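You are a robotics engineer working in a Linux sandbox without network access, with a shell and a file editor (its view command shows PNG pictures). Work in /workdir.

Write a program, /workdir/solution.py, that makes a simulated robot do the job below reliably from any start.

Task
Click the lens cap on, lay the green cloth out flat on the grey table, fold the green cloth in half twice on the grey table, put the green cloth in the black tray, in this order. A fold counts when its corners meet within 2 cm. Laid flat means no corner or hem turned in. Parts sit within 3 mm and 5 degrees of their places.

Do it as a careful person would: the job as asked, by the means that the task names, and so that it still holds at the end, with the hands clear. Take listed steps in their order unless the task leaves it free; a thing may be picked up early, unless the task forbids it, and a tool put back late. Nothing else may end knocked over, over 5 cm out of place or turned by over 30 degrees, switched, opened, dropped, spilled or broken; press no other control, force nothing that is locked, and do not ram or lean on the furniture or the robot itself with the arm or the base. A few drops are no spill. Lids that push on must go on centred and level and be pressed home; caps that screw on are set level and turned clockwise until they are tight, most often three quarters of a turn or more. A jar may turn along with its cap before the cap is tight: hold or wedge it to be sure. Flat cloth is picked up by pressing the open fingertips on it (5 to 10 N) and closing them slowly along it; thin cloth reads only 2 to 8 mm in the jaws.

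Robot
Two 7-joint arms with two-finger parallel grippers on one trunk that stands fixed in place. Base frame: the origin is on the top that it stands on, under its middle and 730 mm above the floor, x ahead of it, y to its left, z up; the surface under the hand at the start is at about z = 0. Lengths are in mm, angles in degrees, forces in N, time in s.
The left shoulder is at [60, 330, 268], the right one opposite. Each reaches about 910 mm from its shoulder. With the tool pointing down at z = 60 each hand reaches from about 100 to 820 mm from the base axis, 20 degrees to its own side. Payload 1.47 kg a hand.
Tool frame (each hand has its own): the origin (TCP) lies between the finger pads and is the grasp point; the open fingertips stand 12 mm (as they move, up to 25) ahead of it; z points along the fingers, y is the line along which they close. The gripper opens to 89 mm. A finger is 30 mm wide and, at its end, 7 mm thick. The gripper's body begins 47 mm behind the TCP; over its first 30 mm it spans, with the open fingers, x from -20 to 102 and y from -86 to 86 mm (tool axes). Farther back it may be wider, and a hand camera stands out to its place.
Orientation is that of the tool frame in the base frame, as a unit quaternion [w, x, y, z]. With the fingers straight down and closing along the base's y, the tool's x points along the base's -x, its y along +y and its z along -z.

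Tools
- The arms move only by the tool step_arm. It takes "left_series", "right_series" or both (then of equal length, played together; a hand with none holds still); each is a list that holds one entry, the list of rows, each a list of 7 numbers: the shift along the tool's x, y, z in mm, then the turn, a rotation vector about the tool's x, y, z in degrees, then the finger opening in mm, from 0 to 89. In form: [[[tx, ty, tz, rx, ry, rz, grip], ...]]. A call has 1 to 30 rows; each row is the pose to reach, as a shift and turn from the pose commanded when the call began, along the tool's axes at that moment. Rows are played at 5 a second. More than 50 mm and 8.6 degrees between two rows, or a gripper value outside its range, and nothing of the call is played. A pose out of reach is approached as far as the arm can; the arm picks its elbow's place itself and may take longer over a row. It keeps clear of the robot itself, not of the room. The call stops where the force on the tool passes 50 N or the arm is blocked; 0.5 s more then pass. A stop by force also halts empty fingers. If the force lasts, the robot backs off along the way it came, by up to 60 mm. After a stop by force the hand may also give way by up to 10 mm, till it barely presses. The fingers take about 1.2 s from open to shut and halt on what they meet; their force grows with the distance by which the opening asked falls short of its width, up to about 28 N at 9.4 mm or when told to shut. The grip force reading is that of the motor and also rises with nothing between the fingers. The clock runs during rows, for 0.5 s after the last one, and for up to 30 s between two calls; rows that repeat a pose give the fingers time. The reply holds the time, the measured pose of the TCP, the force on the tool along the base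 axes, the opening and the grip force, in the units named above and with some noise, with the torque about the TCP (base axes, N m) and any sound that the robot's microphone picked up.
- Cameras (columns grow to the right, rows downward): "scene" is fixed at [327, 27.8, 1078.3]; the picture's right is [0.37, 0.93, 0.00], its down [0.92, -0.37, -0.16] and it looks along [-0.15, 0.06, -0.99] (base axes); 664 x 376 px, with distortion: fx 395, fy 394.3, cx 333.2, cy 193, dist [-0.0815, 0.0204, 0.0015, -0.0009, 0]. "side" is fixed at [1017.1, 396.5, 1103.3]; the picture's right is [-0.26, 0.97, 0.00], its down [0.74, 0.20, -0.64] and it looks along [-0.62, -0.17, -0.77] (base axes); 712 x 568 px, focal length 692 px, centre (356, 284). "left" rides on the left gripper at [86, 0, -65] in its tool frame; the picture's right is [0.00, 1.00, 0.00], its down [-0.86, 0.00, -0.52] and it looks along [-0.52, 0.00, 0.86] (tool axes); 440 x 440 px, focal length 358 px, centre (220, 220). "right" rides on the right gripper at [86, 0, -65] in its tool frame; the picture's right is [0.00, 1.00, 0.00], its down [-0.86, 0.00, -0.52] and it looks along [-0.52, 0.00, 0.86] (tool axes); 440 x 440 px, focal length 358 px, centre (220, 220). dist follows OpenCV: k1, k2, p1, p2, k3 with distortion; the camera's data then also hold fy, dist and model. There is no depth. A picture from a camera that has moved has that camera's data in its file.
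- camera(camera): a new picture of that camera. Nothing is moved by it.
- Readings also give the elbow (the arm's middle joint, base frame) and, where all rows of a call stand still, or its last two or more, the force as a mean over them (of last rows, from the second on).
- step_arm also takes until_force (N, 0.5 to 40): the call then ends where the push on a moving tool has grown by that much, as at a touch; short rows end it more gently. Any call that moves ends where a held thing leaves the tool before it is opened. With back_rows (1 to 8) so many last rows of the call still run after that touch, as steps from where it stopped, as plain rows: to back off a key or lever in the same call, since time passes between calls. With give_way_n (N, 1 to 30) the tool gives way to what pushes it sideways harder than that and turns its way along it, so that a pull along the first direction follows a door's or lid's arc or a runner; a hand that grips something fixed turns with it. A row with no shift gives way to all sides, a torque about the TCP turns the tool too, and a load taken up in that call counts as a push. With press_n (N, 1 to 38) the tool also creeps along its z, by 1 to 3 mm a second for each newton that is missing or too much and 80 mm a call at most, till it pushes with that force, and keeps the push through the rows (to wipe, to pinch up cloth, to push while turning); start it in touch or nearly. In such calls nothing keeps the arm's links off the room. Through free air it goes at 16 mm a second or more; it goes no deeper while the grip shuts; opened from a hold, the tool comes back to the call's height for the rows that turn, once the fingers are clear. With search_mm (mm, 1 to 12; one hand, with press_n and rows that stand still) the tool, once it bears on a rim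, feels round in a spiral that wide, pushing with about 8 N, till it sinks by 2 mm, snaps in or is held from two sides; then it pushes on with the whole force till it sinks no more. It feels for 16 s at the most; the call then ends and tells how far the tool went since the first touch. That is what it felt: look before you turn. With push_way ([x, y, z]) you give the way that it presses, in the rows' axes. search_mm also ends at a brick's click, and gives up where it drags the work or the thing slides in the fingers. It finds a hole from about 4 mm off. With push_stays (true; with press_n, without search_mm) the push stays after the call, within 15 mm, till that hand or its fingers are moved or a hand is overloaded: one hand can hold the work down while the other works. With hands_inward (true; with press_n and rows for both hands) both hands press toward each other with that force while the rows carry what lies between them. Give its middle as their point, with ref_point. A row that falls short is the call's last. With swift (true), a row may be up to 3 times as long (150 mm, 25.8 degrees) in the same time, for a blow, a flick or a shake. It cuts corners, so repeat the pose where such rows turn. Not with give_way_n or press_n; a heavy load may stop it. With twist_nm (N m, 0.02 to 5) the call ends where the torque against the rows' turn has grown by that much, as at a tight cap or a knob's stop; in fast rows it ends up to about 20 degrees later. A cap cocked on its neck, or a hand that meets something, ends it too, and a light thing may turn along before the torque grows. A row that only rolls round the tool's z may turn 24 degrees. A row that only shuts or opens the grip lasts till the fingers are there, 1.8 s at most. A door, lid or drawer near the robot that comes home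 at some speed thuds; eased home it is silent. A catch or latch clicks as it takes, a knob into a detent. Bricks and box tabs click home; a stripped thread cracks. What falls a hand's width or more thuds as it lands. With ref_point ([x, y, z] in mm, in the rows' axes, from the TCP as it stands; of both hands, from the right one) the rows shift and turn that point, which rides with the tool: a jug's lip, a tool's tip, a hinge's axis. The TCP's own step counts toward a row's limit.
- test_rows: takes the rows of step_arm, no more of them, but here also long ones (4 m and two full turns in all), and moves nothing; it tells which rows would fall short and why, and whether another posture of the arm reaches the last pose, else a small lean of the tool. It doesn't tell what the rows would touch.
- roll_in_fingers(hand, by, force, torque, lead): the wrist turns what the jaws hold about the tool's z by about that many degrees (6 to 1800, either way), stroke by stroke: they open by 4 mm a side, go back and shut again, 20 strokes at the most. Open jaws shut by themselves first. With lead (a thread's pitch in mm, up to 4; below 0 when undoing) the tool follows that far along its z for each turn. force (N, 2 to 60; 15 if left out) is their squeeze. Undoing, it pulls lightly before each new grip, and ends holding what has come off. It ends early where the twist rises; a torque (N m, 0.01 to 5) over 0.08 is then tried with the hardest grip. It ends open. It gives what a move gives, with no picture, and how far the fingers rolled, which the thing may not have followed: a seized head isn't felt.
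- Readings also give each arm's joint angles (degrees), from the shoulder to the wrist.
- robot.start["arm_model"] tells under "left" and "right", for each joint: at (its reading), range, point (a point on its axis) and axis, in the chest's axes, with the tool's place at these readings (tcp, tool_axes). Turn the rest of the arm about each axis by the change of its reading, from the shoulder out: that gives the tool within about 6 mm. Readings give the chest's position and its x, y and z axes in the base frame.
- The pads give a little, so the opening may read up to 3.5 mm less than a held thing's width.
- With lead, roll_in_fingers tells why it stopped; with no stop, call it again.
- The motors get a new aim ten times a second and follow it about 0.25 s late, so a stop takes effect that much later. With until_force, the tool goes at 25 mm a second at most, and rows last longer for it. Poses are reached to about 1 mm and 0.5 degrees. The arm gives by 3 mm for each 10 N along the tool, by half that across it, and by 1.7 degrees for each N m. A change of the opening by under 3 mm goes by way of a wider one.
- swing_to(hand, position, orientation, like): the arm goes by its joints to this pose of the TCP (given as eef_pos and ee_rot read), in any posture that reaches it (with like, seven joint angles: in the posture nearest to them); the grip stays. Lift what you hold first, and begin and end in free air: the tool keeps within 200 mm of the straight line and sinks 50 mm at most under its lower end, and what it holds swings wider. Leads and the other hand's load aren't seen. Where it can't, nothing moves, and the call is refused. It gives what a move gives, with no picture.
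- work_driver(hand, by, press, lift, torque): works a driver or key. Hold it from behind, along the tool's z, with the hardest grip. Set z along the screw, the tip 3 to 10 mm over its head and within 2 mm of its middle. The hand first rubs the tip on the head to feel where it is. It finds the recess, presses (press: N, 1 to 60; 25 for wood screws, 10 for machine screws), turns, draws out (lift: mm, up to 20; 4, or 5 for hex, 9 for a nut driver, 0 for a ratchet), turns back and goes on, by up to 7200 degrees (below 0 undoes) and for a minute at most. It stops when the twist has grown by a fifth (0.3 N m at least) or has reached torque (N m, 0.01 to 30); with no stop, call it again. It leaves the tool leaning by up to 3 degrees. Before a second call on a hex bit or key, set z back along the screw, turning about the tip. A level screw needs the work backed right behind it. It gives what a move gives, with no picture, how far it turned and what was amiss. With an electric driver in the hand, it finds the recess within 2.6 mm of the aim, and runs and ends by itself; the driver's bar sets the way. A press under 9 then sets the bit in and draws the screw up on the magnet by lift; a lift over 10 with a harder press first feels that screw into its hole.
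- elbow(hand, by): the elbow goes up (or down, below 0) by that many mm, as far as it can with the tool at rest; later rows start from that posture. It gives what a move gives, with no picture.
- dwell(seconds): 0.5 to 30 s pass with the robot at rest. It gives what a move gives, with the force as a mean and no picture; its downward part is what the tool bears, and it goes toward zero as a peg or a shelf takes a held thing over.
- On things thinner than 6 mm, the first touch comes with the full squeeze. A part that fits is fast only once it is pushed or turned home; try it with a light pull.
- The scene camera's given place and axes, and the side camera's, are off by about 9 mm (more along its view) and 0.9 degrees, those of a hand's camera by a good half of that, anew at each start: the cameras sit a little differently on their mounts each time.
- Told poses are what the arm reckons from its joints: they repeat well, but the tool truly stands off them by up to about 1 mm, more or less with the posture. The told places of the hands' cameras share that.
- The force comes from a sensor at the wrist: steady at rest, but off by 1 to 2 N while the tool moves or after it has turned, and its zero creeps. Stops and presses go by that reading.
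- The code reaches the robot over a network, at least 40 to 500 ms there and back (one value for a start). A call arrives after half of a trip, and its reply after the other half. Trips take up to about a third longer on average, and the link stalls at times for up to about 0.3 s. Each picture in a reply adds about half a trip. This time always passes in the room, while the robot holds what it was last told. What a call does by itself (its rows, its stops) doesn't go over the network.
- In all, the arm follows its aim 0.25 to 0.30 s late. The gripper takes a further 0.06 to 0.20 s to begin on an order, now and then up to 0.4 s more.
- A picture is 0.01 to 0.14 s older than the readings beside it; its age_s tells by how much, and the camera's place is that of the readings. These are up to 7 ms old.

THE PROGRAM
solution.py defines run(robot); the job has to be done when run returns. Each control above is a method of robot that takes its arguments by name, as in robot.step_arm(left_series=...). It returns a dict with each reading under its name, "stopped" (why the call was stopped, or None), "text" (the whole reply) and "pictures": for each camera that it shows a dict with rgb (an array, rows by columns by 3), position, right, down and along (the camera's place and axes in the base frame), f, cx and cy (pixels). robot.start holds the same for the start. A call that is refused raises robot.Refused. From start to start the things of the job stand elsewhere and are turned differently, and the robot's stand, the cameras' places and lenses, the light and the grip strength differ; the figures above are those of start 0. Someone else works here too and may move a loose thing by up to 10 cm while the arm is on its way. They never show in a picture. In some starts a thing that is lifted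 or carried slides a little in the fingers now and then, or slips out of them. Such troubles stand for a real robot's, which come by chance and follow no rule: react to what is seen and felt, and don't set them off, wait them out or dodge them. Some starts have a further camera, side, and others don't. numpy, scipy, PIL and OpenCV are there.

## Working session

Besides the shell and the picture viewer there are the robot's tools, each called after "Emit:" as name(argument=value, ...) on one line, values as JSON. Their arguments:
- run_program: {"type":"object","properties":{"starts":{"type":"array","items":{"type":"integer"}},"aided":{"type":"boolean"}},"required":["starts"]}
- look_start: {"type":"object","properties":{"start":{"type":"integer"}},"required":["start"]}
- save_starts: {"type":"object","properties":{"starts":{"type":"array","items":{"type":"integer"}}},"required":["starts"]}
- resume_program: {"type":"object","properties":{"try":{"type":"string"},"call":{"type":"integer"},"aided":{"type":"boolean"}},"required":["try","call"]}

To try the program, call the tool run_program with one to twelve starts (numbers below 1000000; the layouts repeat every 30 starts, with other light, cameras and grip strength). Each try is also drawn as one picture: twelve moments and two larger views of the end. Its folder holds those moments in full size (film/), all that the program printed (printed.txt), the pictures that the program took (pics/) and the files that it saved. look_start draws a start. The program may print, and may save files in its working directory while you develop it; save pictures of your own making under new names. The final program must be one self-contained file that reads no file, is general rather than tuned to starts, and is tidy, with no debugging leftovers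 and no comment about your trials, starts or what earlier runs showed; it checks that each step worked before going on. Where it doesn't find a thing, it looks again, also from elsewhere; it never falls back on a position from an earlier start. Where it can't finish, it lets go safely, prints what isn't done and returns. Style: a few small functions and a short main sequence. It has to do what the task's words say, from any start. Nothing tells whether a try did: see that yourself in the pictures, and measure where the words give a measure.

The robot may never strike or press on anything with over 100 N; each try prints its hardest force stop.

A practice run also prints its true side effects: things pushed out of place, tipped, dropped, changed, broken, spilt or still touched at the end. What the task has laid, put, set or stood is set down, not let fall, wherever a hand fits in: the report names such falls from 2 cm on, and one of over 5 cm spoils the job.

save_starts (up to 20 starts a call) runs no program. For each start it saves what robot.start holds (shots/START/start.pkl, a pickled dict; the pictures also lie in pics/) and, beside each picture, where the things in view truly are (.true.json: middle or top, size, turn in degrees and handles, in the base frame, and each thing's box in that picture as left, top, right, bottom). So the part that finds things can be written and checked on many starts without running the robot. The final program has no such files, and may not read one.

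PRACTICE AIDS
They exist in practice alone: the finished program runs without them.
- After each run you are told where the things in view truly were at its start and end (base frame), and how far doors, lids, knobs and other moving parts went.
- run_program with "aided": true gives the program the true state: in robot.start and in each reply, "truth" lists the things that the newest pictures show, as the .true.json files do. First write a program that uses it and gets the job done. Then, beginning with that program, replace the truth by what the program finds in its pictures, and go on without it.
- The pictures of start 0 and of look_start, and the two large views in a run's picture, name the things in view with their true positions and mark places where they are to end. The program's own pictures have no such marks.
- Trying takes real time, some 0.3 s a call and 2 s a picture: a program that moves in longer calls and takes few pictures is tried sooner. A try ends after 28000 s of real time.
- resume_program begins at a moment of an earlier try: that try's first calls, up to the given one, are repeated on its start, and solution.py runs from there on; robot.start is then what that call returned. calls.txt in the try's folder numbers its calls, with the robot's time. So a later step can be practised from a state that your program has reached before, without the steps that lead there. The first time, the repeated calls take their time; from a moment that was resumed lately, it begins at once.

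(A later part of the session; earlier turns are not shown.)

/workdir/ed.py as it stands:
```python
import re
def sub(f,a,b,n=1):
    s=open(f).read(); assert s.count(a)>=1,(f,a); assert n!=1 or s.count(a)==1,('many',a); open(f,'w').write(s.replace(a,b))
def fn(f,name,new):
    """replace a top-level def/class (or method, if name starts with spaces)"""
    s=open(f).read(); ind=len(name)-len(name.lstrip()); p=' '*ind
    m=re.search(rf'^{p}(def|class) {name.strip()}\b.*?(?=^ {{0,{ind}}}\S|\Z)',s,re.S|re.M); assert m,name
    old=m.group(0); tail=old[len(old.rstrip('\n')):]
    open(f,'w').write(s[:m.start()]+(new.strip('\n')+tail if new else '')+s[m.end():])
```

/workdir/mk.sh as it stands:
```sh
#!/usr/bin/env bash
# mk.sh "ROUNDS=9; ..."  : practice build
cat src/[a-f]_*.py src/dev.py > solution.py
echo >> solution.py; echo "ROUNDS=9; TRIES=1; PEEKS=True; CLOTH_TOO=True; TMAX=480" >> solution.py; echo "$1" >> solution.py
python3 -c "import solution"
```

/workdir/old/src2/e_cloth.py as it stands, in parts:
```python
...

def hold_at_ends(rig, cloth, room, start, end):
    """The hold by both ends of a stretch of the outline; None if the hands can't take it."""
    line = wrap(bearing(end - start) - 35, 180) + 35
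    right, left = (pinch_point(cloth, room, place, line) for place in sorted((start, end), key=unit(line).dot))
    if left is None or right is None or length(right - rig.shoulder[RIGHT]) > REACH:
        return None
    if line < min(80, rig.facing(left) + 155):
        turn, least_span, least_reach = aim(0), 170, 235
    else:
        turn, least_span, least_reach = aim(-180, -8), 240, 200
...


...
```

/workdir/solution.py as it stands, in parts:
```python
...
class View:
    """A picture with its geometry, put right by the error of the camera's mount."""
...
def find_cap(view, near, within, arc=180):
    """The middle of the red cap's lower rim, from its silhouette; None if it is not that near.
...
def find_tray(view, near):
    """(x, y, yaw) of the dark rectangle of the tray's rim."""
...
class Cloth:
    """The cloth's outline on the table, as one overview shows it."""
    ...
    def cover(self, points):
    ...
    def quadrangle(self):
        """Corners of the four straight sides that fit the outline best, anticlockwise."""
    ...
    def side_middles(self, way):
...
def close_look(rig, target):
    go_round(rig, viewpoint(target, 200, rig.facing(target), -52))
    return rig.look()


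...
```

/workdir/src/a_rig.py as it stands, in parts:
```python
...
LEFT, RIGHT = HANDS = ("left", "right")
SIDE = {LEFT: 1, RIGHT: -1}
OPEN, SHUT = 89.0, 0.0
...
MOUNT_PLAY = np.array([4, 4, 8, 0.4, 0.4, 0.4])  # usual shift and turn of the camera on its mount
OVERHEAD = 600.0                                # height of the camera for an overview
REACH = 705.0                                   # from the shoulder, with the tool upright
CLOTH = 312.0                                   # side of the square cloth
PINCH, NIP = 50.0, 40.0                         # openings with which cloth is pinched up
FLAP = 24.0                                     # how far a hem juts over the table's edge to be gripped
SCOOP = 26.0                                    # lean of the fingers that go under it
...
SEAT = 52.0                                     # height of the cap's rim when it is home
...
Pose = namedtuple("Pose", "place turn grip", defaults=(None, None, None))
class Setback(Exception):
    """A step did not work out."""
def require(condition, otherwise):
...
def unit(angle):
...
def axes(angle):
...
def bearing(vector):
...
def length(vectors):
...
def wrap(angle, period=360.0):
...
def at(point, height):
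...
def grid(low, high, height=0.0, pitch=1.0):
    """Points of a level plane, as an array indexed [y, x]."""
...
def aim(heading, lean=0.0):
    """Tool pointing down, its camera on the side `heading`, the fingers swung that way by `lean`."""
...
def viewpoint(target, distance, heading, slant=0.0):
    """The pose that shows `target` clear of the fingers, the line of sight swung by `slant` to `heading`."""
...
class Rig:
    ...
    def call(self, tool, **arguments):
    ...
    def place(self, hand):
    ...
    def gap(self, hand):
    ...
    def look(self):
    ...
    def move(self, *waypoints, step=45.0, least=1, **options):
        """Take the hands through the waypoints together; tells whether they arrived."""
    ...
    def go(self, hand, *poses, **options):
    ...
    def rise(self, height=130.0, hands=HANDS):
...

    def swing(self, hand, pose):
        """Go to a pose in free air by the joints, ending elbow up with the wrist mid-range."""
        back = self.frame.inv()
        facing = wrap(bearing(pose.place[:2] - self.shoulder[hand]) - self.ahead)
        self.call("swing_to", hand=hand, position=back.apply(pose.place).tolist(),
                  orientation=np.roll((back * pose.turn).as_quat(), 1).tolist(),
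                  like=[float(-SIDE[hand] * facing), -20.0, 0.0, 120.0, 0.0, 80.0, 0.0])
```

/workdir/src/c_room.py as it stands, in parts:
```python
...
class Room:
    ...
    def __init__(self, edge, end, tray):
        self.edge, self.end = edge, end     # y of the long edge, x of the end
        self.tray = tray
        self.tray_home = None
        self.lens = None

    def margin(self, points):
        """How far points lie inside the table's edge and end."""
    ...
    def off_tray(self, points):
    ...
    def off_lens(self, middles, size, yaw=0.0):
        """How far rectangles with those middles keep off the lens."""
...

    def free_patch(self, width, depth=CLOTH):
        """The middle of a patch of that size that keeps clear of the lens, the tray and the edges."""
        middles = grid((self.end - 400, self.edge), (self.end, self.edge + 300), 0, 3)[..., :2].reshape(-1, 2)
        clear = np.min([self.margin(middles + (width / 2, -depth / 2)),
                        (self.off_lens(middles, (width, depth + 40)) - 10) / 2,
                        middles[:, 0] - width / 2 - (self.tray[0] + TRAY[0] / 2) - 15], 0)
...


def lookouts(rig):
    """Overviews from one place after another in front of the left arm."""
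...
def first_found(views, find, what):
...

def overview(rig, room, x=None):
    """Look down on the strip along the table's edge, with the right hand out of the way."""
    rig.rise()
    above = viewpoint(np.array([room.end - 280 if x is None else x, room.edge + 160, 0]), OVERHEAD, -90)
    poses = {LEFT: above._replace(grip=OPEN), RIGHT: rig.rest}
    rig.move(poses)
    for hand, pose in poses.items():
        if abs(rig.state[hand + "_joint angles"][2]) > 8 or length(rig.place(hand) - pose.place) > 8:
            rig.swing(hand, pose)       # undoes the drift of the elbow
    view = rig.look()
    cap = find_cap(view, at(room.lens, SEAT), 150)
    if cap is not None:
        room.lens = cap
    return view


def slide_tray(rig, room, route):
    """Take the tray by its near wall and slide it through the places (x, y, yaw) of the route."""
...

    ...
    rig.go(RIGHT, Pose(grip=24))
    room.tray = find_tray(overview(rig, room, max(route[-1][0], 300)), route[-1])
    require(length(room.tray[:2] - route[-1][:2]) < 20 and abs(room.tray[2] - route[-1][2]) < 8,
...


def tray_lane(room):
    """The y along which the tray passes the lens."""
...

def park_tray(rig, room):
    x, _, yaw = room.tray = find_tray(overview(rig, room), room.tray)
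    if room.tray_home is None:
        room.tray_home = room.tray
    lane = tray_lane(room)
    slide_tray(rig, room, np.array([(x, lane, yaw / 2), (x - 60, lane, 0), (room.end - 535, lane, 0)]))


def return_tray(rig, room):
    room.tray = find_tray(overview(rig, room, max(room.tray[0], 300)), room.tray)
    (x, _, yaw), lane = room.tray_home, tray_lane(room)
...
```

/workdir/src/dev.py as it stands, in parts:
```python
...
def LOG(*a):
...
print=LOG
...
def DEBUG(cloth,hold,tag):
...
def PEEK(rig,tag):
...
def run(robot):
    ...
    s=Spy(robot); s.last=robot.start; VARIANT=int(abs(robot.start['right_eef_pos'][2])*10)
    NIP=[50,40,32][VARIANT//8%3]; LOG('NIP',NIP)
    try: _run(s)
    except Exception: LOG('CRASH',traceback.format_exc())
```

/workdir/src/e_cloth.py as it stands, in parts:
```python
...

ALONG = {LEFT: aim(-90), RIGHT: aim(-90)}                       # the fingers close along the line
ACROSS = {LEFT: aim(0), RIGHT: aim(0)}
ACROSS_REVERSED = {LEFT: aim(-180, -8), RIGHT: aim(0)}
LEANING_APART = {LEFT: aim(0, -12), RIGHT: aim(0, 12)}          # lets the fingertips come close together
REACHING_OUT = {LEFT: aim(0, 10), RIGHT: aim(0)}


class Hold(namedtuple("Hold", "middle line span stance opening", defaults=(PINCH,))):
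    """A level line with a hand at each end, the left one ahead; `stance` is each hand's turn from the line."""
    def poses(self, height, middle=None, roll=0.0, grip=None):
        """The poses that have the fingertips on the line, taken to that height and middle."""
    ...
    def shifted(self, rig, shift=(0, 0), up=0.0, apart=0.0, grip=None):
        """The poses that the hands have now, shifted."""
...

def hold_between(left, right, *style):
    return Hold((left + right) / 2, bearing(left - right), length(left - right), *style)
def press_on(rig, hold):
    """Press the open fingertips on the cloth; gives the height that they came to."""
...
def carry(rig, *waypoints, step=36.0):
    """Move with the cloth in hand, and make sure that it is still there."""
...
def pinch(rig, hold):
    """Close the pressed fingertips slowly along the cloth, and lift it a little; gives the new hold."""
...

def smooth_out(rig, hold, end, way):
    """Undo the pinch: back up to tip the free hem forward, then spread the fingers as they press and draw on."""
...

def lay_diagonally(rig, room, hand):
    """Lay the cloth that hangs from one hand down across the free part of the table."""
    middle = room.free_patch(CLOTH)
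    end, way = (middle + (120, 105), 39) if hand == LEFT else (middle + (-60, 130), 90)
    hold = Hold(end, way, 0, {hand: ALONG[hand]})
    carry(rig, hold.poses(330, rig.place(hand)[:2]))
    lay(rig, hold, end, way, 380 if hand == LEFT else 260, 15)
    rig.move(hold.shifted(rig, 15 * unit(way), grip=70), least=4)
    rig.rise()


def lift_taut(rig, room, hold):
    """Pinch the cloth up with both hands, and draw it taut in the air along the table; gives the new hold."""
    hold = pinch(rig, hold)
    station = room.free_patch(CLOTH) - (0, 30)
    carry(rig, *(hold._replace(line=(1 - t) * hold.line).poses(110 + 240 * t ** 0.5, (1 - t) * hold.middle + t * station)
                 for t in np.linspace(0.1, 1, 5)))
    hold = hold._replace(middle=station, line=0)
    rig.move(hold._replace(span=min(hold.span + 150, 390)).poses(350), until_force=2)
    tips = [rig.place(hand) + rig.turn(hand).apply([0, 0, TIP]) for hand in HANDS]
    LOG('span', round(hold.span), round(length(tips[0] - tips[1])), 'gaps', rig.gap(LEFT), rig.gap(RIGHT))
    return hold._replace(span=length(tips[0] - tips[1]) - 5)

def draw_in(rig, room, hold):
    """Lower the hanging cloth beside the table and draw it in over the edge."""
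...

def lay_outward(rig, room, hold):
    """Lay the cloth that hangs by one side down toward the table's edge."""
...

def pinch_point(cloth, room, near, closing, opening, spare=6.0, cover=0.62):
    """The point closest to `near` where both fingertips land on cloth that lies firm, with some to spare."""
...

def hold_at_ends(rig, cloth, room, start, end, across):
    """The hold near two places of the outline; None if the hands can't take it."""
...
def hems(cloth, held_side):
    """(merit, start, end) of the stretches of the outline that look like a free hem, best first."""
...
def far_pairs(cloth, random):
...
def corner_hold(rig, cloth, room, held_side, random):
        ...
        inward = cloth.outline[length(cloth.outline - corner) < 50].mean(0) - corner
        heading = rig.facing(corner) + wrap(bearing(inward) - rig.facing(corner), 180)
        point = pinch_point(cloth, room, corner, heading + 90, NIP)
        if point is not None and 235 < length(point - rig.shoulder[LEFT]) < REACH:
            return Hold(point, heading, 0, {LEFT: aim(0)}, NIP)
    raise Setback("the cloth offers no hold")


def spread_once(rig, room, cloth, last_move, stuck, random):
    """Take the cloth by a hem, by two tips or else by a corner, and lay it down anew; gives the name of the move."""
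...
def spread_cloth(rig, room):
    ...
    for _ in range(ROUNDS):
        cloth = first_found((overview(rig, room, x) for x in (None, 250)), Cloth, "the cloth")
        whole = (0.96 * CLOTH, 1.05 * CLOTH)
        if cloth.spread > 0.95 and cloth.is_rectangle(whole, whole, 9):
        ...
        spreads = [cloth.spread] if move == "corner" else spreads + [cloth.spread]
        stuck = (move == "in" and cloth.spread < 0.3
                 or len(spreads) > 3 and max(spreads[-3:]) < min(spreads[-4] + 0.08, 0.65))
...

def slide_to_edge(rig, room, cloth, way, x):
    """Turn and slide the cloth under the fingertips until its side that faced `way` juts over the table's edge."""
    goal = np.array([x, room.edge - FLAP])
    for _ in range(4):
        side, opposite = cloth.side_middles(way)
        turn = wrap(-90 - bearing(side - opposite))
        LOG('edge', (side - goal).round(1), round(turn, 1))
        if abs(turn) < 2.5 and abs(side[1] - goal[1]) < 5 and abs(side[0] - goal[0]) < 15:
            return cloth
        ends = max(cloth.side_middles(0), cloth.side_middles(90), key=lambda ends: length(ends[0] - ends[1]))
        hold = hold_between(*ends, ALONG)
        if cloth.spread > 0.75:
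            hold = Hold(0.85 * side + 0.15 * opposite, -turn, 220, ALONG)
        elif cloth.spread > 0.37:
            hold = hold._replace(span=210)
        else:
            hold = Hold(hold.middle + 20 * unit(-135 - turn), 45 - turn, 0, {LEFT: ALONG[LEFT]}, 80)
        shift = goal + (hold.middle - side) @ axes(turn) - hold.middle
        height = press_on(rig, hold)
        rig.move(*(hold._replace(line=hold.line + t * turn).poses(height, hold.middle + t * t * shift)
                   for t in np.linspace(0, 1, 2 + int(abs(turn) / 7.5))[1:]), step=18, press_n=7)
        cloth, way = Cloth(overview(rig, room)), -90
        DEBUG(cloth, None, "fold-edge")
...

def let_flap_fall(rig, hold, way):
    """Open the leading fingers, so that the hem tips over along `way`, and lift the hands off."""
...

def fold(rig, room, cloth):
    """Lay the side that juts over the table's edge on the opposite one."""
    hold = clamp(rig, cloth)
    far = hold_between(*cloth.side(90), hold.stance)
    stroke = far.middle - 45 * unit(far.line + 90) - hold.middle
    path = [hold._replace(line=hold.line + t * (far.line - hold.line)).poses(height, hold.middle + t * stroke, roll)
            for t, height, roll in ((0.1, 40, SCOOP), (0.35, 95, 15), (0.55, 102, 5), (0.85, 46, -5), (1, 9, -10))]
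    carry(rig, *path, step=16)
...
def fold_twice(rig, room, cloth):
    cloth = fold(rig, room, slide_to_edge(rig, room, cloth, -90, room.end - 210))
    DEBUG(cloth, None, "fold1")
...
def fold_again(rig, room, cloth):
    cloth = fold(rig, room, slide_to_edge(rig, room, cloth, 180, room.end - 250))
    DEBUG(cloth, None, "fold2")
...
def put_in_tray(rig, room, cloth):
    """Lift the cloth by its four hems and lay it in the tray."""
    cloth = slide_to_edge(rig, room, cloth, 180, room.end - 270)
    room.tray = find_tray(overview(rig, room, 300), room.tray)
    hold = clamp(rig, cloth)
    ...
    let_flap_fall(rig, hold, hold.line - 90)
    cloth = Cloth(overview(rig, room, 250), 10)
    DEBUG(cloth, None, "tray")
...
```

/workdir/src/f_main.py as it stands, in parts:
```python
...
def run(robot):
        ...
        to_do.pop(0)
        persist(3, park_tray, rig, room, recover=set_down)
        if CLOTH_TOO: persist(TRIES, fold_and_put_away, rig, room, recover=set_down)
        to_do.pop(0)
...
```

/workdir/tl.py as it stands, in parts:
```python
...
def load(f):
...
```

```bash
cd /workdir && python3 - <<'E'
from ed import *
f='src/e_cloth.py'
s=open(f).read()
i=s.index('ALONG = '); j=s.index('class Hold')
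s=s[:i]+'''ALONG = {LEFT: aim(-90), RIGHT: aim(-90)}                   # the fingers close along the line
ACROSS = {LEFT: aim(0, 15), RIGHT: aim(0)}                  # or across it,
LEANING_APART = {LEFT: aim(0, -12), RIGHT: aim(0, 12)}      # also where they have to come close together


'''+s[j:]
open(f,'w').write(s)
sub(f,'class Hold(namedtuple("Hold", "middle line span stance opening", defaults=(PINCH,))):','class Hold(namedtuple("Hold", "middle line span stance opening", defaults=(ALONG, NIP))):')
sub('src/a_rig.py',"PINCH, NIP = 50.0, 40.0                         # openings with which cloth is pinched up","NIP = 32.0                                      # opening with which cloth is pinched up")
sub('src/dev.py',"    NIP=[50,40,32][VARIANT//8%3]; LOG('NIP',NIP)\n","")
fn(f,'hold_between','''def hold_between(left, right):
    return Hold((left + right) / 2, bearing(left - right), length(left - right))


def left_hold(rig, point, closing, opening=NIP):
    """The left hand's hold on a point, with the fingers closing that way."""
    return Hold(point, rig.facing(point) + wrap(closing - 90 - rig.facing(point), 180), 0, {LEFT: aim(0)}, opening)


def in_reach(rig, hold):
    return all(228 < length(pose.place[:2] - rig.shoulder[hand]) < REACH for hand, pose in hold.poses(0).items())
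''')
fn(f,'lay','''def slide(rig, hold, pivot, goal, turn=0.0):
    """Slide the cloth under the fingertips, so that its point `pivot` comes to `goal` while it turns by `turn`."""
    shift = goal + (hold.middle - pivot) @ axes(turn) - hold.middle
    height = press_on(rig, hold)
    rig.move(*(hold._replace(line=hold.line + t * turn).poses(height, hold.middle + t * t * shift)
               for t in np.linspace(0, 1, 2 + int(abs(turn) / 7.5))[1:]), step=16, press_n=7)


def clamp(rig, right, left):
    """Take the ends of a side that juts over the table's edge, with one finger of each hand under all layers."""
    hold = hold_between(left, right)
    hold = hold._replace(middle=hold.middle + FLAP * unit(hold.line + 90), span=max(hold.span - 16, 125),
                         stance=ACROSS if hold.span > 220 else LEANING_APART)

    def lower_finger_at(inward, height, opening):
        inward, height = (inward, height) + (opening / 2, -12.5 * (opening / OPEN) ** 3) @ axes(SCOOP)
        return hold.poses(height, hold.middle + inward * unit(hold.line + 90), SCOOP, opening)

    rig.rise()
    rig.move(hold.poses(110, hold.middle, 10, 76), lower_finger_at(-45, 25, 76))
    require(rig.move(lower_finger_at(-17, -26, 76), step=25), "the fingers don't get under the hem")
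    rig.move(lower_finger_at(-8, -5, 76), lower_finger_at(0, 5, 60), lower_finger_at(0, 5, SHUT), least=4)
    PEEK(rig, 'clamped')
    LOG('gaps', rig.gap(LEFT), rig.gap(RIGHT))
    return hold


def let_hem_fall(rig, hold, way):
    """Open the leading fingers, so that the clamped hem tips over along `way`, and lift the hands off."""
    rig.move(hold.shifted(rig, 14 * unit(way), -2, grip=30), hold.shifted(rig, 24 * unit(way), 45), least=4)
''')
fn(f,'smooth_out','')
fn(f,'lay_diagonally','''def lay_diagonally(rig, room, hand):
    """Lay the cloth that hangs from one hand down across the free part of the table."""
    middle = room.free_patch(CLOTH)
    end, way, hang = (middle + (120, 105), 39, 380) if hand == LEFT else (middle + (-60, 100), 90, 260)
    hold, start = Hold(end, way, 0, {hand: ALONG[hand]}), end - (hang + 25) * unit(way)
    carry(rig, hold.poses(330, rig.place(hand)[:2]), hold.poses(hang + 60, start))
    carry(rig, hold.poses(hang + 20, start), hold.poses(hang - 12, start + 45 * unit(way)), hold.poses(15), step=26)
    rig.move(hold.shifted(rig, 15 * unit(way), grip=60), least=4)
    rig.rise()
''')
fn(f,'lift_taut','''def lift_taut(rig, room, hold):
    """Lift the pinched cloth and draw it taut in the air, along the table; gives the new hold."""
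    station = room.free_patch(CLOTH) - (0, 30)
    carry(rig, *(hold._replace(line=(1 - t) * hold.line).poses(170 + 180 * t ** 0.5, (1 - t) * hold.middle + t * station)
                 for t in np.linspace(0.05, 1, 5)))
    hold = hold._replace(middle=station, line=0)
    rig.move(hold._replace(span=min(hold.span + 150, 390)).poses(350), until_force=2)
    span = length(rig.place(LEFT) - rig.place(RIGHT))
    LOG('span', round(hold.span), round(span), 'gaps', rig.gap(LEFT), rig.gap(RIGHT))
    return hold._replace(span=span - 5)
''')
fn(f,'draw_in','''def draw_in(rig, room, hold, end, roll=0.0):
    """Lower the hanging cloth beside the table and draw it in over the edge."""
    x, beside = end[0], room.edge - 30
    carry(rig, hold.poses(370, (x, beside), -25), hold.poses(150, (x, beside), -10), hold.poses(70, (x, beside + 50)),
          hold.poses(22, end - (0, 45), roll), hold.poses(9, end, roll), step=32)
''')
fn(f,'lay_outward','')
fn(f,'comb','')
fn(f,'pinch_point','''def pinch_point(cloth, room, near, closing):
    """The point closest to `near` where both fingertips land on cloth that lies firm, with some to spare."""
    points = near + grid((-90, -90), (91, 91), 0, 2)[..., :2].reshape(-1, 2)
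    points = points[(cloth.cover(points) > 0.5) & (room.off_lens(points, (134, 40), closing) > 2)]
    for offset in np.linspace(-1, 1, 5) * (NIP / 2 + 9):
        tip = points[:, None] + np.c_[np.full(15, offset), np.linspace(-14, 14, 15)] @ axes(closing)
        firm = (room.margin(tip) > -5) | (room.off_tray(tip) < 0)
        points = points[((cloth.cover(tip) * firm).mean(1) > 0.62) & (abs(room.off_tray(tip) + 5).min(1) > 12)]
    return points[np.argmin(length(points - near))] if len(points) else None
''')
fn(f,'hold_at_ends','''def hold_at_ends(rig, cloth, room, start, end):
    """The hold near two places of the outline; None if the hands can't take it."""
    line = wrap(bearing(end - start) - 35, 180) + 35
    right, left = (pinch_point(cloth, room, place, line) for place in sorted((start, end), key=unit(line).dot))
    if left is None or right is None:
        return None
    hold = hold_between(left, right)
    return hold if hold.span > 165 and in_reach(rig, hold) else None
''')
sub(f,'''        heading = rig.facing(corner) + wrap(bearing(inward) - rig.facing(corner), 180)
        point = pinch_point(cloth, room, corner, heading + 90, NIP)
        if point is not None and 235 < length(point - rig.shoulder[LEFT]) < REACH:
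            return Hold(point, heading, 0, {LEFT: aim(0)}, NIP)
''','''        point = pinch_point(cloth, room, corner, bearing(inward) + 90)
        if point is not None and in_reach(rig, hold := left_hold(rig, point, bearing(inward) + 90)):
            return hold
''')
fn(f,'spread_once','''def hang_by_tips(rig, room, hold):
    """Pinch the cloth up at two places, let the rest fall open and lay it down again."""
    hold = lift_taut(rig, room, pinch(rig, hold))
    depth = min(CLOTH, CLOTH ** 2 / (hold.span + 64))
    draw_in(rig, room, hold, room.free_patch(hold.span + 64, depth, 90) + (0, depth / 2 - 30))
    rig.move(hold.shifted(rig, apart=NIP - 6, grip=NIP), least=4)


def hang_by_hem(rig, room, hold, hem_middle):
    """Slide a whole hem over the table's edge, hang the cloth up by it and lay it down again."""
    x, y = room.free_patch(CLOTH)
    jutting = np.array([x, room.edge - FLAP])
    slide(rig, hold, hem_middle, jutting, -hold.line)
    hold = clamp(rig, jutting - (CLOTH / 2, 0), jutting + (CLOTH / 2, 0))
    carry(rig, hold.poses(110, jutting + (0, 70), 15), hold.poses(350, jutting + (0, 120), -10))
    draw_in(rig, room, hold, jutting + (0, CLOTH - 40), -15)
    let_hem_fall(rig, hold, 90)
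    slide(rig, hold._replace(middle=jutting + (0, CLOTH - 70), span=240), jutting - (0, 8), (x, y - CLOTH / 2))


def comb(rig, room, hold):
    """Slide the cloth out by its far side until the near side hangs down and falls open, and slide it back taut."""
    x, y = room.free_patch(CLOTH)
    slide(rig, hold, hold.middle, (x, room.edge + 140), -hold.line)
    rig.move(hold.shifted(rig, (0, y + CLOTH / 2 - 55 - room.edge - 140)), step=14, press_n=7)


def iron(rig, room, cloth, corner):
    """Turn a corner's tip out: one fingertip pins the cloth while the other wipes outward."""
    way = bearing(corner - cloth.middle)
    hold = left_hold(rig, corner - 42 * unit(way), way, 4)
    if room.off_lens(corner - 18 * unit(way), (140, 50), way) > 0:
        press_on(rig, hold)
        rig.move(hold.shifted(rig, 24 * unit(way), grip=52), least=10, press_n=7)
        rig.rise()


def spread_once(rig, room, cloth, last_move, stuck, random):
    """Make the move that suits how the cloth lies; gives its name."""
    turned_in = [corner for corner in cloth.quadrangle() if 7.5 < length(cloth.outline - corner).min() < 22]
    if cloth.spread > 0.95 and turned_in and last_move != "iron":
        DEBUG(cloth, None, "iron")
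        for corner in turned_in:
            iron(rig, room, cloth, corner)
        return "iron"
    held_side = np.array({"corner": unit(39), "tips": (0, 1)}.get(last_move, (0, 0)))
    choices = [] if stuck else hems(cloth, held_side) + far_pairs(cloth, random)
    for merit, start, end in choices:
        way, middle = bearing(end - start), (start + end) / 2
        hold = Hold(middle + 55 * unit(way + 90), wrap(way, 180), 200)
        if merit > 1.6 and length(end - start) > CLOTH - 25 and cloth.spread > 0.6 and in_reach(rig, hold):
            if abs(way) < 50:
                DEBUG(cloth, hold, f"hem {merit:.2f} {length(end - start):.0f}")
                hang_by_hem(rig, room, hold, middle)
                return "hem"
            if abs(way) > 160 and cloth.spread > 0.75 and last_move != "comb":
                DEBUG(cloth, hold, f"comb {merit:.2f} {length(end - start):.0f}")
                comb(rig, room, hold)
                return "comb"
    for merit, start, end in choices:
        if hold := hold_at_ends(rig, cloth, room, start, end):
            DEBUG(cloth, hold, f"tips {merit:.2f} {length(end - start):.0f}")
            hang_by_tips(rig, room, hold)
            return "tips"
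    hold = corner_hold(rig, cloth, room, held_side, random)
    DEBUG(cloth, hold, "corner")
    pinch(rig, hold)
    lay_diagonally(rig, room, LEFT)
    return "corner"
''')
sub(f,'move == "in" and','move == "tips" and')
sub(f,'''        cloth = first_found((overview(rig, room, x) for x in (None, 250)), Cloth, "the cloth")
''','''        view = persist(3, park_tray, rig, room, recover=set_down)
        cloth = first_found(chain([view], lookouts(rig)), Cloth, "the cloth")
''')
s=open(f).read()
i=s.index('def slide_to_edge'); j=s.index('def fold(')
s=s[:i]+'''def slide_to_edge(rig, room, cloth, way, x):
    """Turn and slide the cloth until its side that faced `way` juts over the table's edge; gives its outline."""
    goal = np.array([x, room.edge - FLAP])
    for _ in range(4):
        side, opposite = cloth.side_middles(way)
        turn = wrap(-90 - bearing(side - opposite))
        LOG('edge', (side - goal).round(1), round(turn, 1))
        if abs(cloth.side(way)[:, 1] - goal[1]).max() < 7 and abs(side[0] - goal[0]) < 15:
            return cloth
        if cloth.spread > 0.75:
            hold = Hold(0.82 * side + 0.18 * opposite, -turn, 220)
        elif cloth.spread > 0.37:
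            hold = Hold((side + opposite) / 2, 90 - turn, 210)
        else:
            hold = Hold((side + opposite) / 2 + 20 * unit(-135 - turn), 45 - turn, 0, {LEFT: ALONG[LEFT]}, 80)
        slide(rig, hold, side, goal, turn)
        cloth, way = Cloth(overview(rig, room)), -90
        DEBUG(cloth, None, "fold-edge")
    raise Setback("the cloth won't come to the table's edge")


'''+s[j:]
open(f,'w').write(s)
sub(f,'''    hold = clamp(rig, cloth)
    far = hold_between(*cloth.side(90), hold.stance)
    stroke = far.middle - 45 *''','''    hold, far = clamp(rig, *cloth.side(-90)), hold_between(*cloth.side(90))
    stroke = far.middle - 42 *''')
sub(f,"(0.85, 46, -5), (1, 9, -10))","(0.85, 46, -8), (1, 12, -18))")
sub(f,"    hold = clamp(rig, cloth)\n","    hold = clamp(rig, *cloth.side(-90))\n")
sub(f,"room.end - 210))","room.free_patch(CLOTH)[0]))")
sub(f,"room.end - 250))","room.end - 235))")
sub(f,"room.end - 270)","room.end - 255)")
sub(f,"14 * unit(way), -2, grip=30","14 * unit(way), 1, grip=30")
f='src/c_room.py'
sub(f,'''    def free_patch(self, width, depth=CLOTH):
        """The middle of a patch of that size that keeps clear of the lens, the tray and the edges."""''','''    def free_patch(self, width, depth=CLOTH, hands=0.0):
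        """The middle of a patch of that size clear of the tray and the edges and, wider by `hands`, of the lens."""''')
sub(f,"(width, depth + 40)","(width + hands, depth + 40)")
fn(f,'overview','''def overview(rig, room, x=None):
    """Look down on the strip along the table's edge, with the right hand out of the way."""
    rig.rise(150)
    rig.swing(RIGHT, rig.rest)
    rig.swing(LEFT, viewpoint(np.array([room.end - 280 if x is None else x, room.edge + 160, 0]), OVERHEAD, -90))
    if rig.grip[LEFT] < 70:
        rig.go(LEFT, Pose(grip=OPEN))
    view = rig.look()
    cap = find_cap(view, at(room.lens, SEAT), 150)
    if cap is not None:
        room.lens = cap
    return view
''')
fn(f,'park_tray','''def park_tray(rig, room):
    """Slide the tray out of the way, unless it is there; gives an overview."""
    view = overview(rig, room)
    x, y, yaw = room.tray = find_tray(view, room.tray)
    stop, lane = room.end - 535, tray_lane(room)
    if abs(x - stop) < 22 and abs(y - lane) < 30 and abs(yaw) < 9:
        return view
    slide_tray(rig, room, np.array([(x, lane, yaw / 2), (max(x - 60, stop), lane, 0), (stop, lane, 0)]))
    return overview(rig, room)
''')
sub(f,'''        self.tray = tray
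        self.tray_home = None
''','''        self.tray = self.tray_home = tray
''')
sub('src/f_main.py',"        persist(3, park_tray, rig, room, recover=set_down)\n        if CLOTH_TOO: ","        ")
fn('src/a_rig.py','    swing','''    def swing(self, hand, pose):
        """Go to a pose in free air, if possible by the joints, ending elbow up with the wrist mid-range."""
        back = self.frame.inv()
        facing = wrap(bearing(pose.place[:2] - self.shoulder[hand]) - self.ahead)
        if length(self.place(hand) - pose.place) < 3:
            return
        try:
            self.call("swing_to", hand=hand, position=back.apply(pose.place).tolist(),
                      orientation=np.roll((back * pose.turn).as_quat(), 1).tolist(),
                      like=[float(-SIDE[hand] * facing), -20.0, 0.0, 120.0, 0.0, 80.0, 0.0])
        except Setback:
            require(self.go(hand, pose), f"the {hand} hand is held up")
''')
E
bash mk.sh "ROUNDS=14; TMAX=420"; python3 - <<'E'
from tl import *
import time
# how well is the parked tray found in the ordinary overview?
import solution
for s in (1,3,5,15,16,25):
    t=open(f'runs/017_start{s}/log.txt').read(); err=np.array([float(v) for v in re.search(r'# mount \[([^\]]*)\]',t)[1].split()][:6])
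    out=[]
    for n in re.findall(r'CLOTH (\d+)',t)[:4]:
        p,T,S=load(f'runs/017_start{s}/p{int(n):03d}_left.pkl'); v=solution.View(p,F,err); tr=T['cloth tray']; c=F.apply(tr['top'])
        solution.LOG=lambda *a: out.append(a[2]); t0=time.time()
        try: r=solution.find_tray(v,np.array([120,-235,0.])); out.append((r-[c[0],c[1],tr['yaw']-45]).round().tolist())
        except Exception as e: out.append(str(e))
    print(s,*out,round(time.time()-t0,1))
E
```

```text
1 0.23 [19.0, 0.0, 0.0] 0.27 [7.0, 0.0, 0.0] 0.26 [7.0, 0.0, 0.0] 0.22 [7.0, 0.0, 0.0] 0.7
3 0.27 [35.0, -0.0, 1.0] 0.28 [27.0, 18.0, -89.0] 0.26 [27.0, 20.0, -89.0] 0.28 [27.0, 18.0, -89.0] 0.7
5 0.3 [20.0, -1.0, 0.0] 0.4 [10.0, -1.0, 0.0] 0.37 [10.0, -1.0, 0.0] 0.33 [10.0, -1.0, 1.0] 0.7
15 0.28 [23.0, -0.0, 0.0] 0.29 [19.0, -0.0, 0.0] 0.28 [9.0, -0.0, 0.0] 0.28 [9.0, -0.0, 0.0] 0.8
16 0.21 [17.0, -2.0, 0.0] 0.49 [-0.0, -2.0, 0.0] 0.37 [0.0, 9.0, 0.0] 0.31 [0.0, 9.0, 1.0] 0.8
25 0.26 [6.0, -3.0, 1.0] 0.31 [6.0, -3.0, 1.0] 0.3 [6.0, -3.0, 1.0] 0.25 [8.0, -1.0, 0.0] 0.8
```

```bash
cd /workdir && python3 - <<'E'
from ed import *
f='src/c_room.py'
sub(f,'''def overview(rig, room, x=None):
    """Look down on the strip along the table's edge, with the right hand out of the way."""
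''','''def overview(rig, room, wide=False):
    """Look down on the end of the table, if `wide` as far as the parked tray, with the right hand out of the way."""
    back, height = (325, OVERHEAD + 60) if wide else (225, OVERHEAD - 60)
''')
sub(f,"np.array([room.end - 280 if x is None else x, room.edge + 160, 0]), OVERHEAD, -90","np.array([room.end - back, room.edge + 150, 0]), height, -90")
sub(f,"overview(rig, room, max(route[-1][0], 300))","overview(rig, room, wide=True)")
sub(f,"overview(rig, room, max(room.tray[0], 300))","overview(rig, room, wide=True)")
sub(f,"    view = overview(rig, room)\n","    view = overview(rig, room, wide=True)\n")
sub(f,"    return overview(rig, room)\n","    return rig.look()\n")
f='src/e_cloth.py'
sub(f,"overview(rig, room, 300)","overview(rig, room, wide=True)")
sub(f,"overview(rig, room, 250)","overview(rig, room, wide=True)")
sub(f,'''        whole = (0.96''','''        if cloth.spread > 0.9:
            cloth = Cloth(overview(rig, room))
        whole = (0.96''')
sub(f,"let_flap_fall","let_hem_fall",0)
E
grep -n "overview(" src/*.py | grep -v "room)" | grep -v wide; bash mk.sh "ROUNDS=14; TMAX=420"; python3 - <<'E'
import ast,builtins,solution
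t=ast.parse(open('solution.py').read()); defined=set(dir(builtins))|set(dir(solution))
for n in ast.walk(t):
    if isinstance(n,ast.Name) and not isinstance(n.ctx,ast.Load): defined.add(n.id)
    if isinstance(n,ast.arg): defined.add(n.arg)
    if isinstance(n,(ast.FunctionDef,ast.ExceptHandler)): defined.add(n.name)
print({n.id for n in ast.walk(t) if isinstance(n,ast.Name)}-defined)
E
```

```text
set()
```

Emit:
run_program(starts=[4,5,6,2,3,25,1,16,19,7,15,24], aided=true)

```text
start 4: the program ran to its end; ended at 364 s after 192 calls; force stops 0; side effects: none; picture: runs/024_start4/film.png
truly, at the start (base frame, mm): camera lens middle [246.0, 433.0, 30.0], turned 69.0 degrees; lens cap middle [188.0, 297.0, 8.0], turned 32.0 degrees; green cloth middle [453.0, 235.0, 29.0], its own corners [[377.0, 220.0, 5.0], [459.0, 240.0, 5.0], [584.0, 263.0, 1.0], [407.0, 258.0, 23.0]], 19% lying open; grey table top [-7.0, 35.0, 0.0], turned 45.0 degrees; cloth tray top [370.0, 137.0, 4.0], turned 52.0 degrees; black tray middle [370.0, 137.0, 15.0], turned 52.0 degrees
truly, at the end (base frame, mm): camera lens middle [247.0, 433.0, 30.0], turned 69.0 degrees; lens cap middle [247.0, 433.0, 60.0], turned 75.0 degrees; green cloth middle [392.0, 191.0, 15.0], its own corners [[408.0, 260.0, 14.0], [447.0, 228.0, 6.0], [400.0, 70.0, 11.0], [382.0, 71.0, 9.0]], 25% lying open; grey table top [-7.0, 35.0, 0.0], turned 45.0 degrees; cloth tray top [368.0, 140.0, 4.0], turned 52.0 degrees

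start 5: the program ran to its end; ended at 481 s after 236 calls; force stops 0; side effects: cloth tray was pushed out of place; picture: runs/024_start5/film.png
truly, at the start (base frame, mm): camera lens middle [199.0, 173.0, 30.0], turned 38.0 degrees; lens cap middle [167.0, 408.0, 8.0], turned -7.0 degrees; green cloth middle [444.0, 237.0, 26.0], its own corners [[377.0, 218.0, 5.0], [452.0, 251.0, 5.0], [596.0, 280.0, 37.0], [368.0, 246.0, 5.0]], 26% lying open; grey table top [-7.0, 35.0, 0.0], turned 45.0 degrees; cloth tray top [436.0, 221.0, 4.0], turned 51.0 degrees; black tray middle [436.0, 221.0, 15.0], turned 51.0 degrees
truly, at the end (base frame, mm): camera lens middle [199.0, 173.0, 30.0], turned 38.0 degrees; lens cap middle [200.0, 172.0, 61.0], turned -91.0 degrees; green cloth middle [493.0, 184.0, -3.0], its own corners [[458.0, 2.0, -43.0], [689.0, 212.0, -41.0], [493.0, 399.0, 15.0], [287.0, 179.0, 19.0]], 86% lying open; grey table top [-7.0, 35.0, 0.0], turned 45.0 degrees; cloth tray top [247.0, -97.0, 4.0], turned 48.0 degrees; black tray middle [247.0, -97.0, 15.0], turned 48.0 degrees

start 6: the program ran to its end; ended at 456 s after 248 calls; force stops 0; side effects: none; picture: runs/024_start6/film.png
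truly, at the start (base frame, mm): camera lens middle [110.0, 231.0, 30.0], turned -78.0 degrees; lens cap middle [231.0, 375.0, 8.0], turned 38.0 degrees; green cloth middle [444.0, 234.0, 26.0], its own corners [[376.0, 218.0, 5.0], [449.0, 249.0, 5.0], [574.0, 266.0, 1.0], [382.0, 270.0, 5.0]], 21% lying open; grey table top [-7.0, 35.0, 0.0], turned 45.0 degrees; cloth tray top [415.0, 177.0, 4.0], turned 42.0 degrees; black tray middle [415.0, 177.0, 15.0], turned 42.0 degrees
truly, at the end (base frame, mm): camera lens middle [111.0, 231.0, 30.0], turned -79.0 degrees; lens cap middle [111.0, 231.0, 60.0], turned -19.0 degrees; green cloth middle [434.0, 203.0, 9.0], its own corners [[414.0, 111.0, 7.0], [429.0, 90.0, 5.0], [435.0, 100.0, 7.0], [419.0, 107.0, 12.0]], 27% lying open; grey table top [-7.0, 35.0, 0.0], turned 45.0 degrees; cloth tray top [416.0, 178.0, 4.0], turned 43.0 degrees

start 2: the program ran to its end; ended at 392 s after 243 calls; force stops 0; side effects: cloth tray was pushed out of place; picture: runs/024_start2/film.png
truly, at the start (base frame, mm): camera lens middle [137.0, 234.0, 30.0], turned 94.0 degrees; lens cap middle [374.0, 422.0, 8.0], turned -143.0 degrees; green cloth middle [446.0, 238.0, 25.0], its own corners [[374.0, 218.0, 5.0], [443.0, 260.0, 5.0], [595.0, 261.0, 5.0], [385.0, 235.0, 5.0]], 25% lying open; cloth tray top [472.0, 227.0, 4.0], turned 45.0 degrees; black tray middle [472.0, 227.0, 15.0], turned 45.0 degrees
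truly, at the end (base frame, mm): camera lens middle [140.0, 229.0, 30.0], turned 94.0 degrees; lens cap middle [140.0, 229.0, 60.0], turned 141.0 degrees; green cloth middle [480.0, 168.0, -3.0], its own corners [[265.0, 163.0, 13.0], [449.0, -22.0, -44.0], [665.0, 200.0, -51.0], [481.0, 381.0, 8.0]], 85% lying open; cloth tray top [247.0, -79.0, 4.0], turned 45.0 degrees; black tray middle [247.0, -79.0, 15.0], turned 45.0 degrees

start 3: the program ran to its end; ended at 315 s after 242 calls; force stops 0; side effects: none; picture: runs/024_start3/film.png
truly, at the start (base frame, mm): camera lens middle [186.0, 83.0, 30.0], turned -47.0 degrees; lens cap middle [314.0, 503.0, 8.0], turned -145.0 degrees; green cloth middle [449.0, 235.0, 25.0], its own corners [[372.0, 208.0, 5.0], [446.0, 255.0, 5.0], [590.0, 257.0, 29.0], [398.0, 262.0, 5.0]], 22% lying open; grey table top [-7.0, 35.0, 0.0], turned 45.0 degrees; cloth tray top [438.0, 199.0, 4.0], turned 44.0 degrees; black tray middle [438.0, 199.0, 15.0], turned 44.0 degrees
truly, at the end (base frame, mm): camera lens middle [178.0, 75.0, 30.0], turned -45.0 degrees; lens cap middle [366.0, 355.0, 8.0], turned -166.0 degrees; green cloth middle [452.0, 232.0, 25.0], its own corners [[375.0, 205.0, 5.0], [449.0, 252.0, 5.0], [593.0, 253.0, 29.0], [401.0, 260.0, 5.0]], 22% lying open; grey table top [-7.0, 35.0, 0.0], turned 45.0 degrees; cloth tray top [441.0, 196.0, 4.0], turned 44.0 degrees; black tray middle [441.0, 196.0, 15.0], turned 44.0 degrees

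start 25: the program ran to its end; ended at 407 s after 192 calls; force stops 0; side effects: none; picture: runs/024_start25/film.png
truly, at the start (base frame, mm): camera lens middle [147.0, 192.0, 30.0], turned -52.0 degrees; lens cap middle [243.0, 460.0, 8.0], turned 150.0 degrees; green cloth middle [447.0, 243.0, 23.0], its own corners [[376.0, 218.0, 5.0], [460.0, 253.0, 5.0], [592.0, 284.0, 32.0], [372.0, 281.0, 5.0]], 26% lying open; grey table top [-7.0, 35.0, 0.0], turned 45.0 degrees; cloth tray top [410.0, 279.0, 4.0], turned 49.0 degrees; black tray middle [410.0, 279.0, 15.0], turned 49.0 degrees
truly, at the end (base frame, mm): camera lens middle [148.0, 191.0, 30.0], turned -52.0 degrees; lens cap middle [148.0, 191.0, 60.0], turned 57.0 degrees; green cloth middle [439.0, 331.0, 13.0], its own corners [[418.0, 333.0, 7.0], [435.0, 363.0, 7.0], [423.0, 205.0, 10.0], [450.0, 187.0, 5.0]], 30% lying open; grey table top [-7.0, 35.0, 0.0], turned 45.0 degrees; cloth tray top [409.0, 282.0, 4.0], turned 50.0 degrees

start 1: the program ran to its end; ended at 428 s after 210 calls; force stops 0; side effects: none; picture: runs/024_start1/film.png
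truly, at the start (base frame, mm): camera lens middle [204.0, 321.0, 30.0], turned 68.0 degrees; lens cap middle [204.0, 513.0, 8.0], turned -152.0 degrees; green cloth middle [443.0, 241.0, 24.0], its own corners [[376.0, 219.0, 5.0], [454.0, 250.0, 5.0], [584.0, 273.0, 1.0], [360.0, 304.0, 5.0]], 27% lying open; grey table top [-7.0, 35.0, 0.0], turned 45.0 degrees; cloth tray top [409.0, 209.0, 4.0], turned 40.0 degrees; black tray middle [409.0, 209.0, 15.0], turned 40.0 degrees
truly, at the end (base frame, mm): camera lens middle [205.0, 321.0, 30.0], turned 68.0 degrees; lens cap middle [205.0, 321.0, 60.0], turned 153.0 degrees; green cloth middle [436.0, 253.0, 16.0], its own corners [[449.0, 325.0, 35.0], [414.0, 149.0, 9.0], [421.0, 130.0, 15.0], [438.0, 298.0, 5.0]], 25% lying open; grey table top [-7.0, 35.0, 0.0], turned 45.0 degrees; cloth tray top [406.0, 210.0, 4.0], turned 40.0 degrees

start 16: the program ran to its end; ended at 325 s after 167 calls; force stops 0; side effects: cloth tray was pushed out of place; picture: runs/024_start16/film.png
truly, at the start (base frame, mm): camera lens middle [134.0, 242.0, 30.0], turned 44.0 degrees; lens cap middle [268.0, 334.0, 8.0], turned -137.0 degrees; green cloth middle [451.0, 240.0, 28.0], its own corners [[375.0, 196.0, 5.0], [453.0, 254.0, 1.0], [594.0, 292.0, 1.0], [394.0, 300.0, 14.0]], 22% lying open; grey table top [-7.0, 35.0, 0.0], turned 45.0 degrees; cloth tray top [365.0, 126.0, 4.0], turned 46.0 degrees; black tray middle [365.0, 126.0, 15.0], turned 46.0 degrees
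truly, at the end (base frame, mm): camera lens middle [134.0, 242.0, 30.0], turned 44.0 degrees; lens cap middle [134.0, 242.0, 60.0], turned 172.0 degrees; green cloth middle [485.0, 160.0, -5.0], its own corners [[267.0, 165.0, 9.0], [443.0, -17.0, -51.0], [656.0, 200.0, -62.0], [499.0, 357.0, 27.0]], 83% lying open; grey table top [-7.0, 35.0, 0.0], turned 45.0 degrees; cloth tray top [247.0, -80.0, 4.0], turned 44.0 degrees; black tray middle [247.0, -80.0, 15.0], turned 44.0 degrees

start 19: the program ran to its end; ended at 348 s after 174 calls; force stops 0; side effects: cloth tray was pushed out of place; picture: runs/024_start19/film.png
truly, at the start (base frame, mm): camera lens middle [192.0, 286.0, 30.0], turned 10.0 degrees; lens cap middle [244.0, 454.0, 8.0], turned -122.0 degrees; green cloth middle [448.0, 241.0, 27.0], its own corners [[371.0, 213.0, 5.0], [446.0, 260.0, 5.0], [594.0, 288.0, 1.0], [381.0, 272.0, 5.0]], 25% lying open; grey table top [-7.0, 35.0, 0.0], turned 45.0 degrees; cloth tray top [401.0, 160.0, 4.0], turned 55.0 degrees; black tray middle [401.0, 160.0, 15.0], turned 55.0 degrees
truly, at the end (base frame, mm): camera lens middle [193.0, 285.0, 30.0], turned 10.0 degrees; lens cap middle [193.0, 285.0, 60.0], turned -174.0 degrees; green cloth middle [472.0, 178.0, -1.0], its own corners [[449.0, -18.0, -38.0], [251.0, 176.0, 1.0], [468.0, 400.0, 8.0], [681.0, 189.0, -24.0]], 92% lying open; grey table top [-7.0, 35.0, 0.0], turned 45.0 degrees; cloth tray top [254.0, -80.0, 4.0], turned 45.0 degrees; black tray middle [254.0, -80.0, 15.0], turned 45.0 degrees

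start 7: the program ran to its end; ended at 144 s after 108 calls; force stops 0; side effects: none; picture: runs/024_start7/film.png
truly, at the start (base frame, mm): camera lens middle [171.0, 305.0, 30.0], turned -41.0 degrees; lens cap middle [273.0, 527.0, 8.0], turned 51.0 degrees; green cloth middle [458.0, 231.0, 25.0], its own corners [[367.0, 200.0, 5.0], [463.0, 249.0, 5.0], [588.0, 288.0, 1.0], [487.0, 166.0, 5.0]], 24% lying open; grey table top [-7.0, 35.0, 0.0], turned 45.0 degrees; cloth tray top [386.0, 167.0, 4.0], turned 42.0 degrees
truly, at the end (base frame, mm): camera lens middle [171.0, 305.0, 30.0], turned -41.0 degrees; lens cap middle [273.0, 527.0, 8.0], turned 51.0 degrees; green cloth middle [458.0, 231.0, 25.0], its own corners [[367.0, 200.0, 5.0], [463.0, 249.0, 5.0], [588.0, 288.0, 1.0], [487.0, 166.0, 5.0]], 24% lying open; grey table top [-7.0, 35.0, 0.0], turned 45.0 degrees; cloth tray top [386.0, 167.0, 4.0], turned 42.0 degrees; black tray middle [386.0, 167.0, 15.0], turned 42.0 degrees

start 15: the program ran to its end; ended at 426 s after 222 calls; force stops 0; side effects: none; picture: runs/024_start15/film.png
truly, at the start (base frame, mm): camera lens middle [49.0, 194.0, 30.0], turned -86.0 degrees; lens cap middle [240.0, 444.0, 8.0], turned 15.0 degrees; green cloth middle [452.0, 233.0, 29.0], its own corners [[370.0, 206.0, 5.0], [444.0, 262.0, 5.0], [595.0, 292.0, 1.0], [387.0, 235.0, 58.0]], 20% lying open; grey table top [-7.0, 35.0, 0.0], turned 45.0 degrees; cloth tray top [343.0, 182.0, 4.0], turned 51.0 degrees; black tray middle [343.0, 182.0, 15.0], turned 51.0 degrees
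truly, at the end (base frame, mm): camera lens middle [49.0, 193.0, 30.0], turned -86.0 degrees; lens cap middle [49.0, 193.0, 60.0], turned -113.0 degrees; green cloth middle [355.0, 212.0, 8.0], its own corners [[359.0, 109.0, 7.0], [388.0, 99.0, 5.0], [375.0, 108.0, 13.0], [346.0, 118.0, 8.0]], 29% lying open; grey table top [-7.0, 35.0, 0.0], turned 45.0 degrees; cloth tray top [340.0, 180.0, 4.0], turned 51.0 degrees

start 24: the program ran to its end; ended at 483 s after 257 calls; force stops 0; side effects: none; picture: runs/024_start24/film.png
truly, at the start (base frame, mm): camera lens middle [191.0, 210.0, 30.0], turned -158.0 degrees; lens cap middle [259.0, 287.0, 8.0], turned -47.0 degrees; green cloth middle [445.0, 235.0, 26.0], its own corners [[373.0, 209.0, 5.0], [441.0, 260.0, 5.0], [582.0, 275.0, 1.0], [383.0, 246.0, 8.0]], 20% lying open; grey table top [-7.0, 35.0, 0.0], turned 45.0 degrees; cloth tray top [438.0, 167.0, 4.0], turned 44.0 degrees; black tray middle [438.0, 167.0, 15.0], turned 44.0 degrees
truly, at the end (base frame, mm): camera lens middle [192.0, 209.0, 30.0], turned -158.0 degrees; lens cap middle [192.0, 209.0, 60.0], turned -107.0 degrees; green cloth middle [455.0, 196.0, 10.0], its own corners [[462.0, 92.0, 18.0], [441.0, 96.0, 15.0], [441.0, 98.0, 10.0], [442.0, 100.0, 8.0]], 26% lying open; grey table top [-7.0, 35.0, 0.0], turned 45.0 degrees; cloth tray top [434.0, 168.0, 4.0], turned 45.0 degrees
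```

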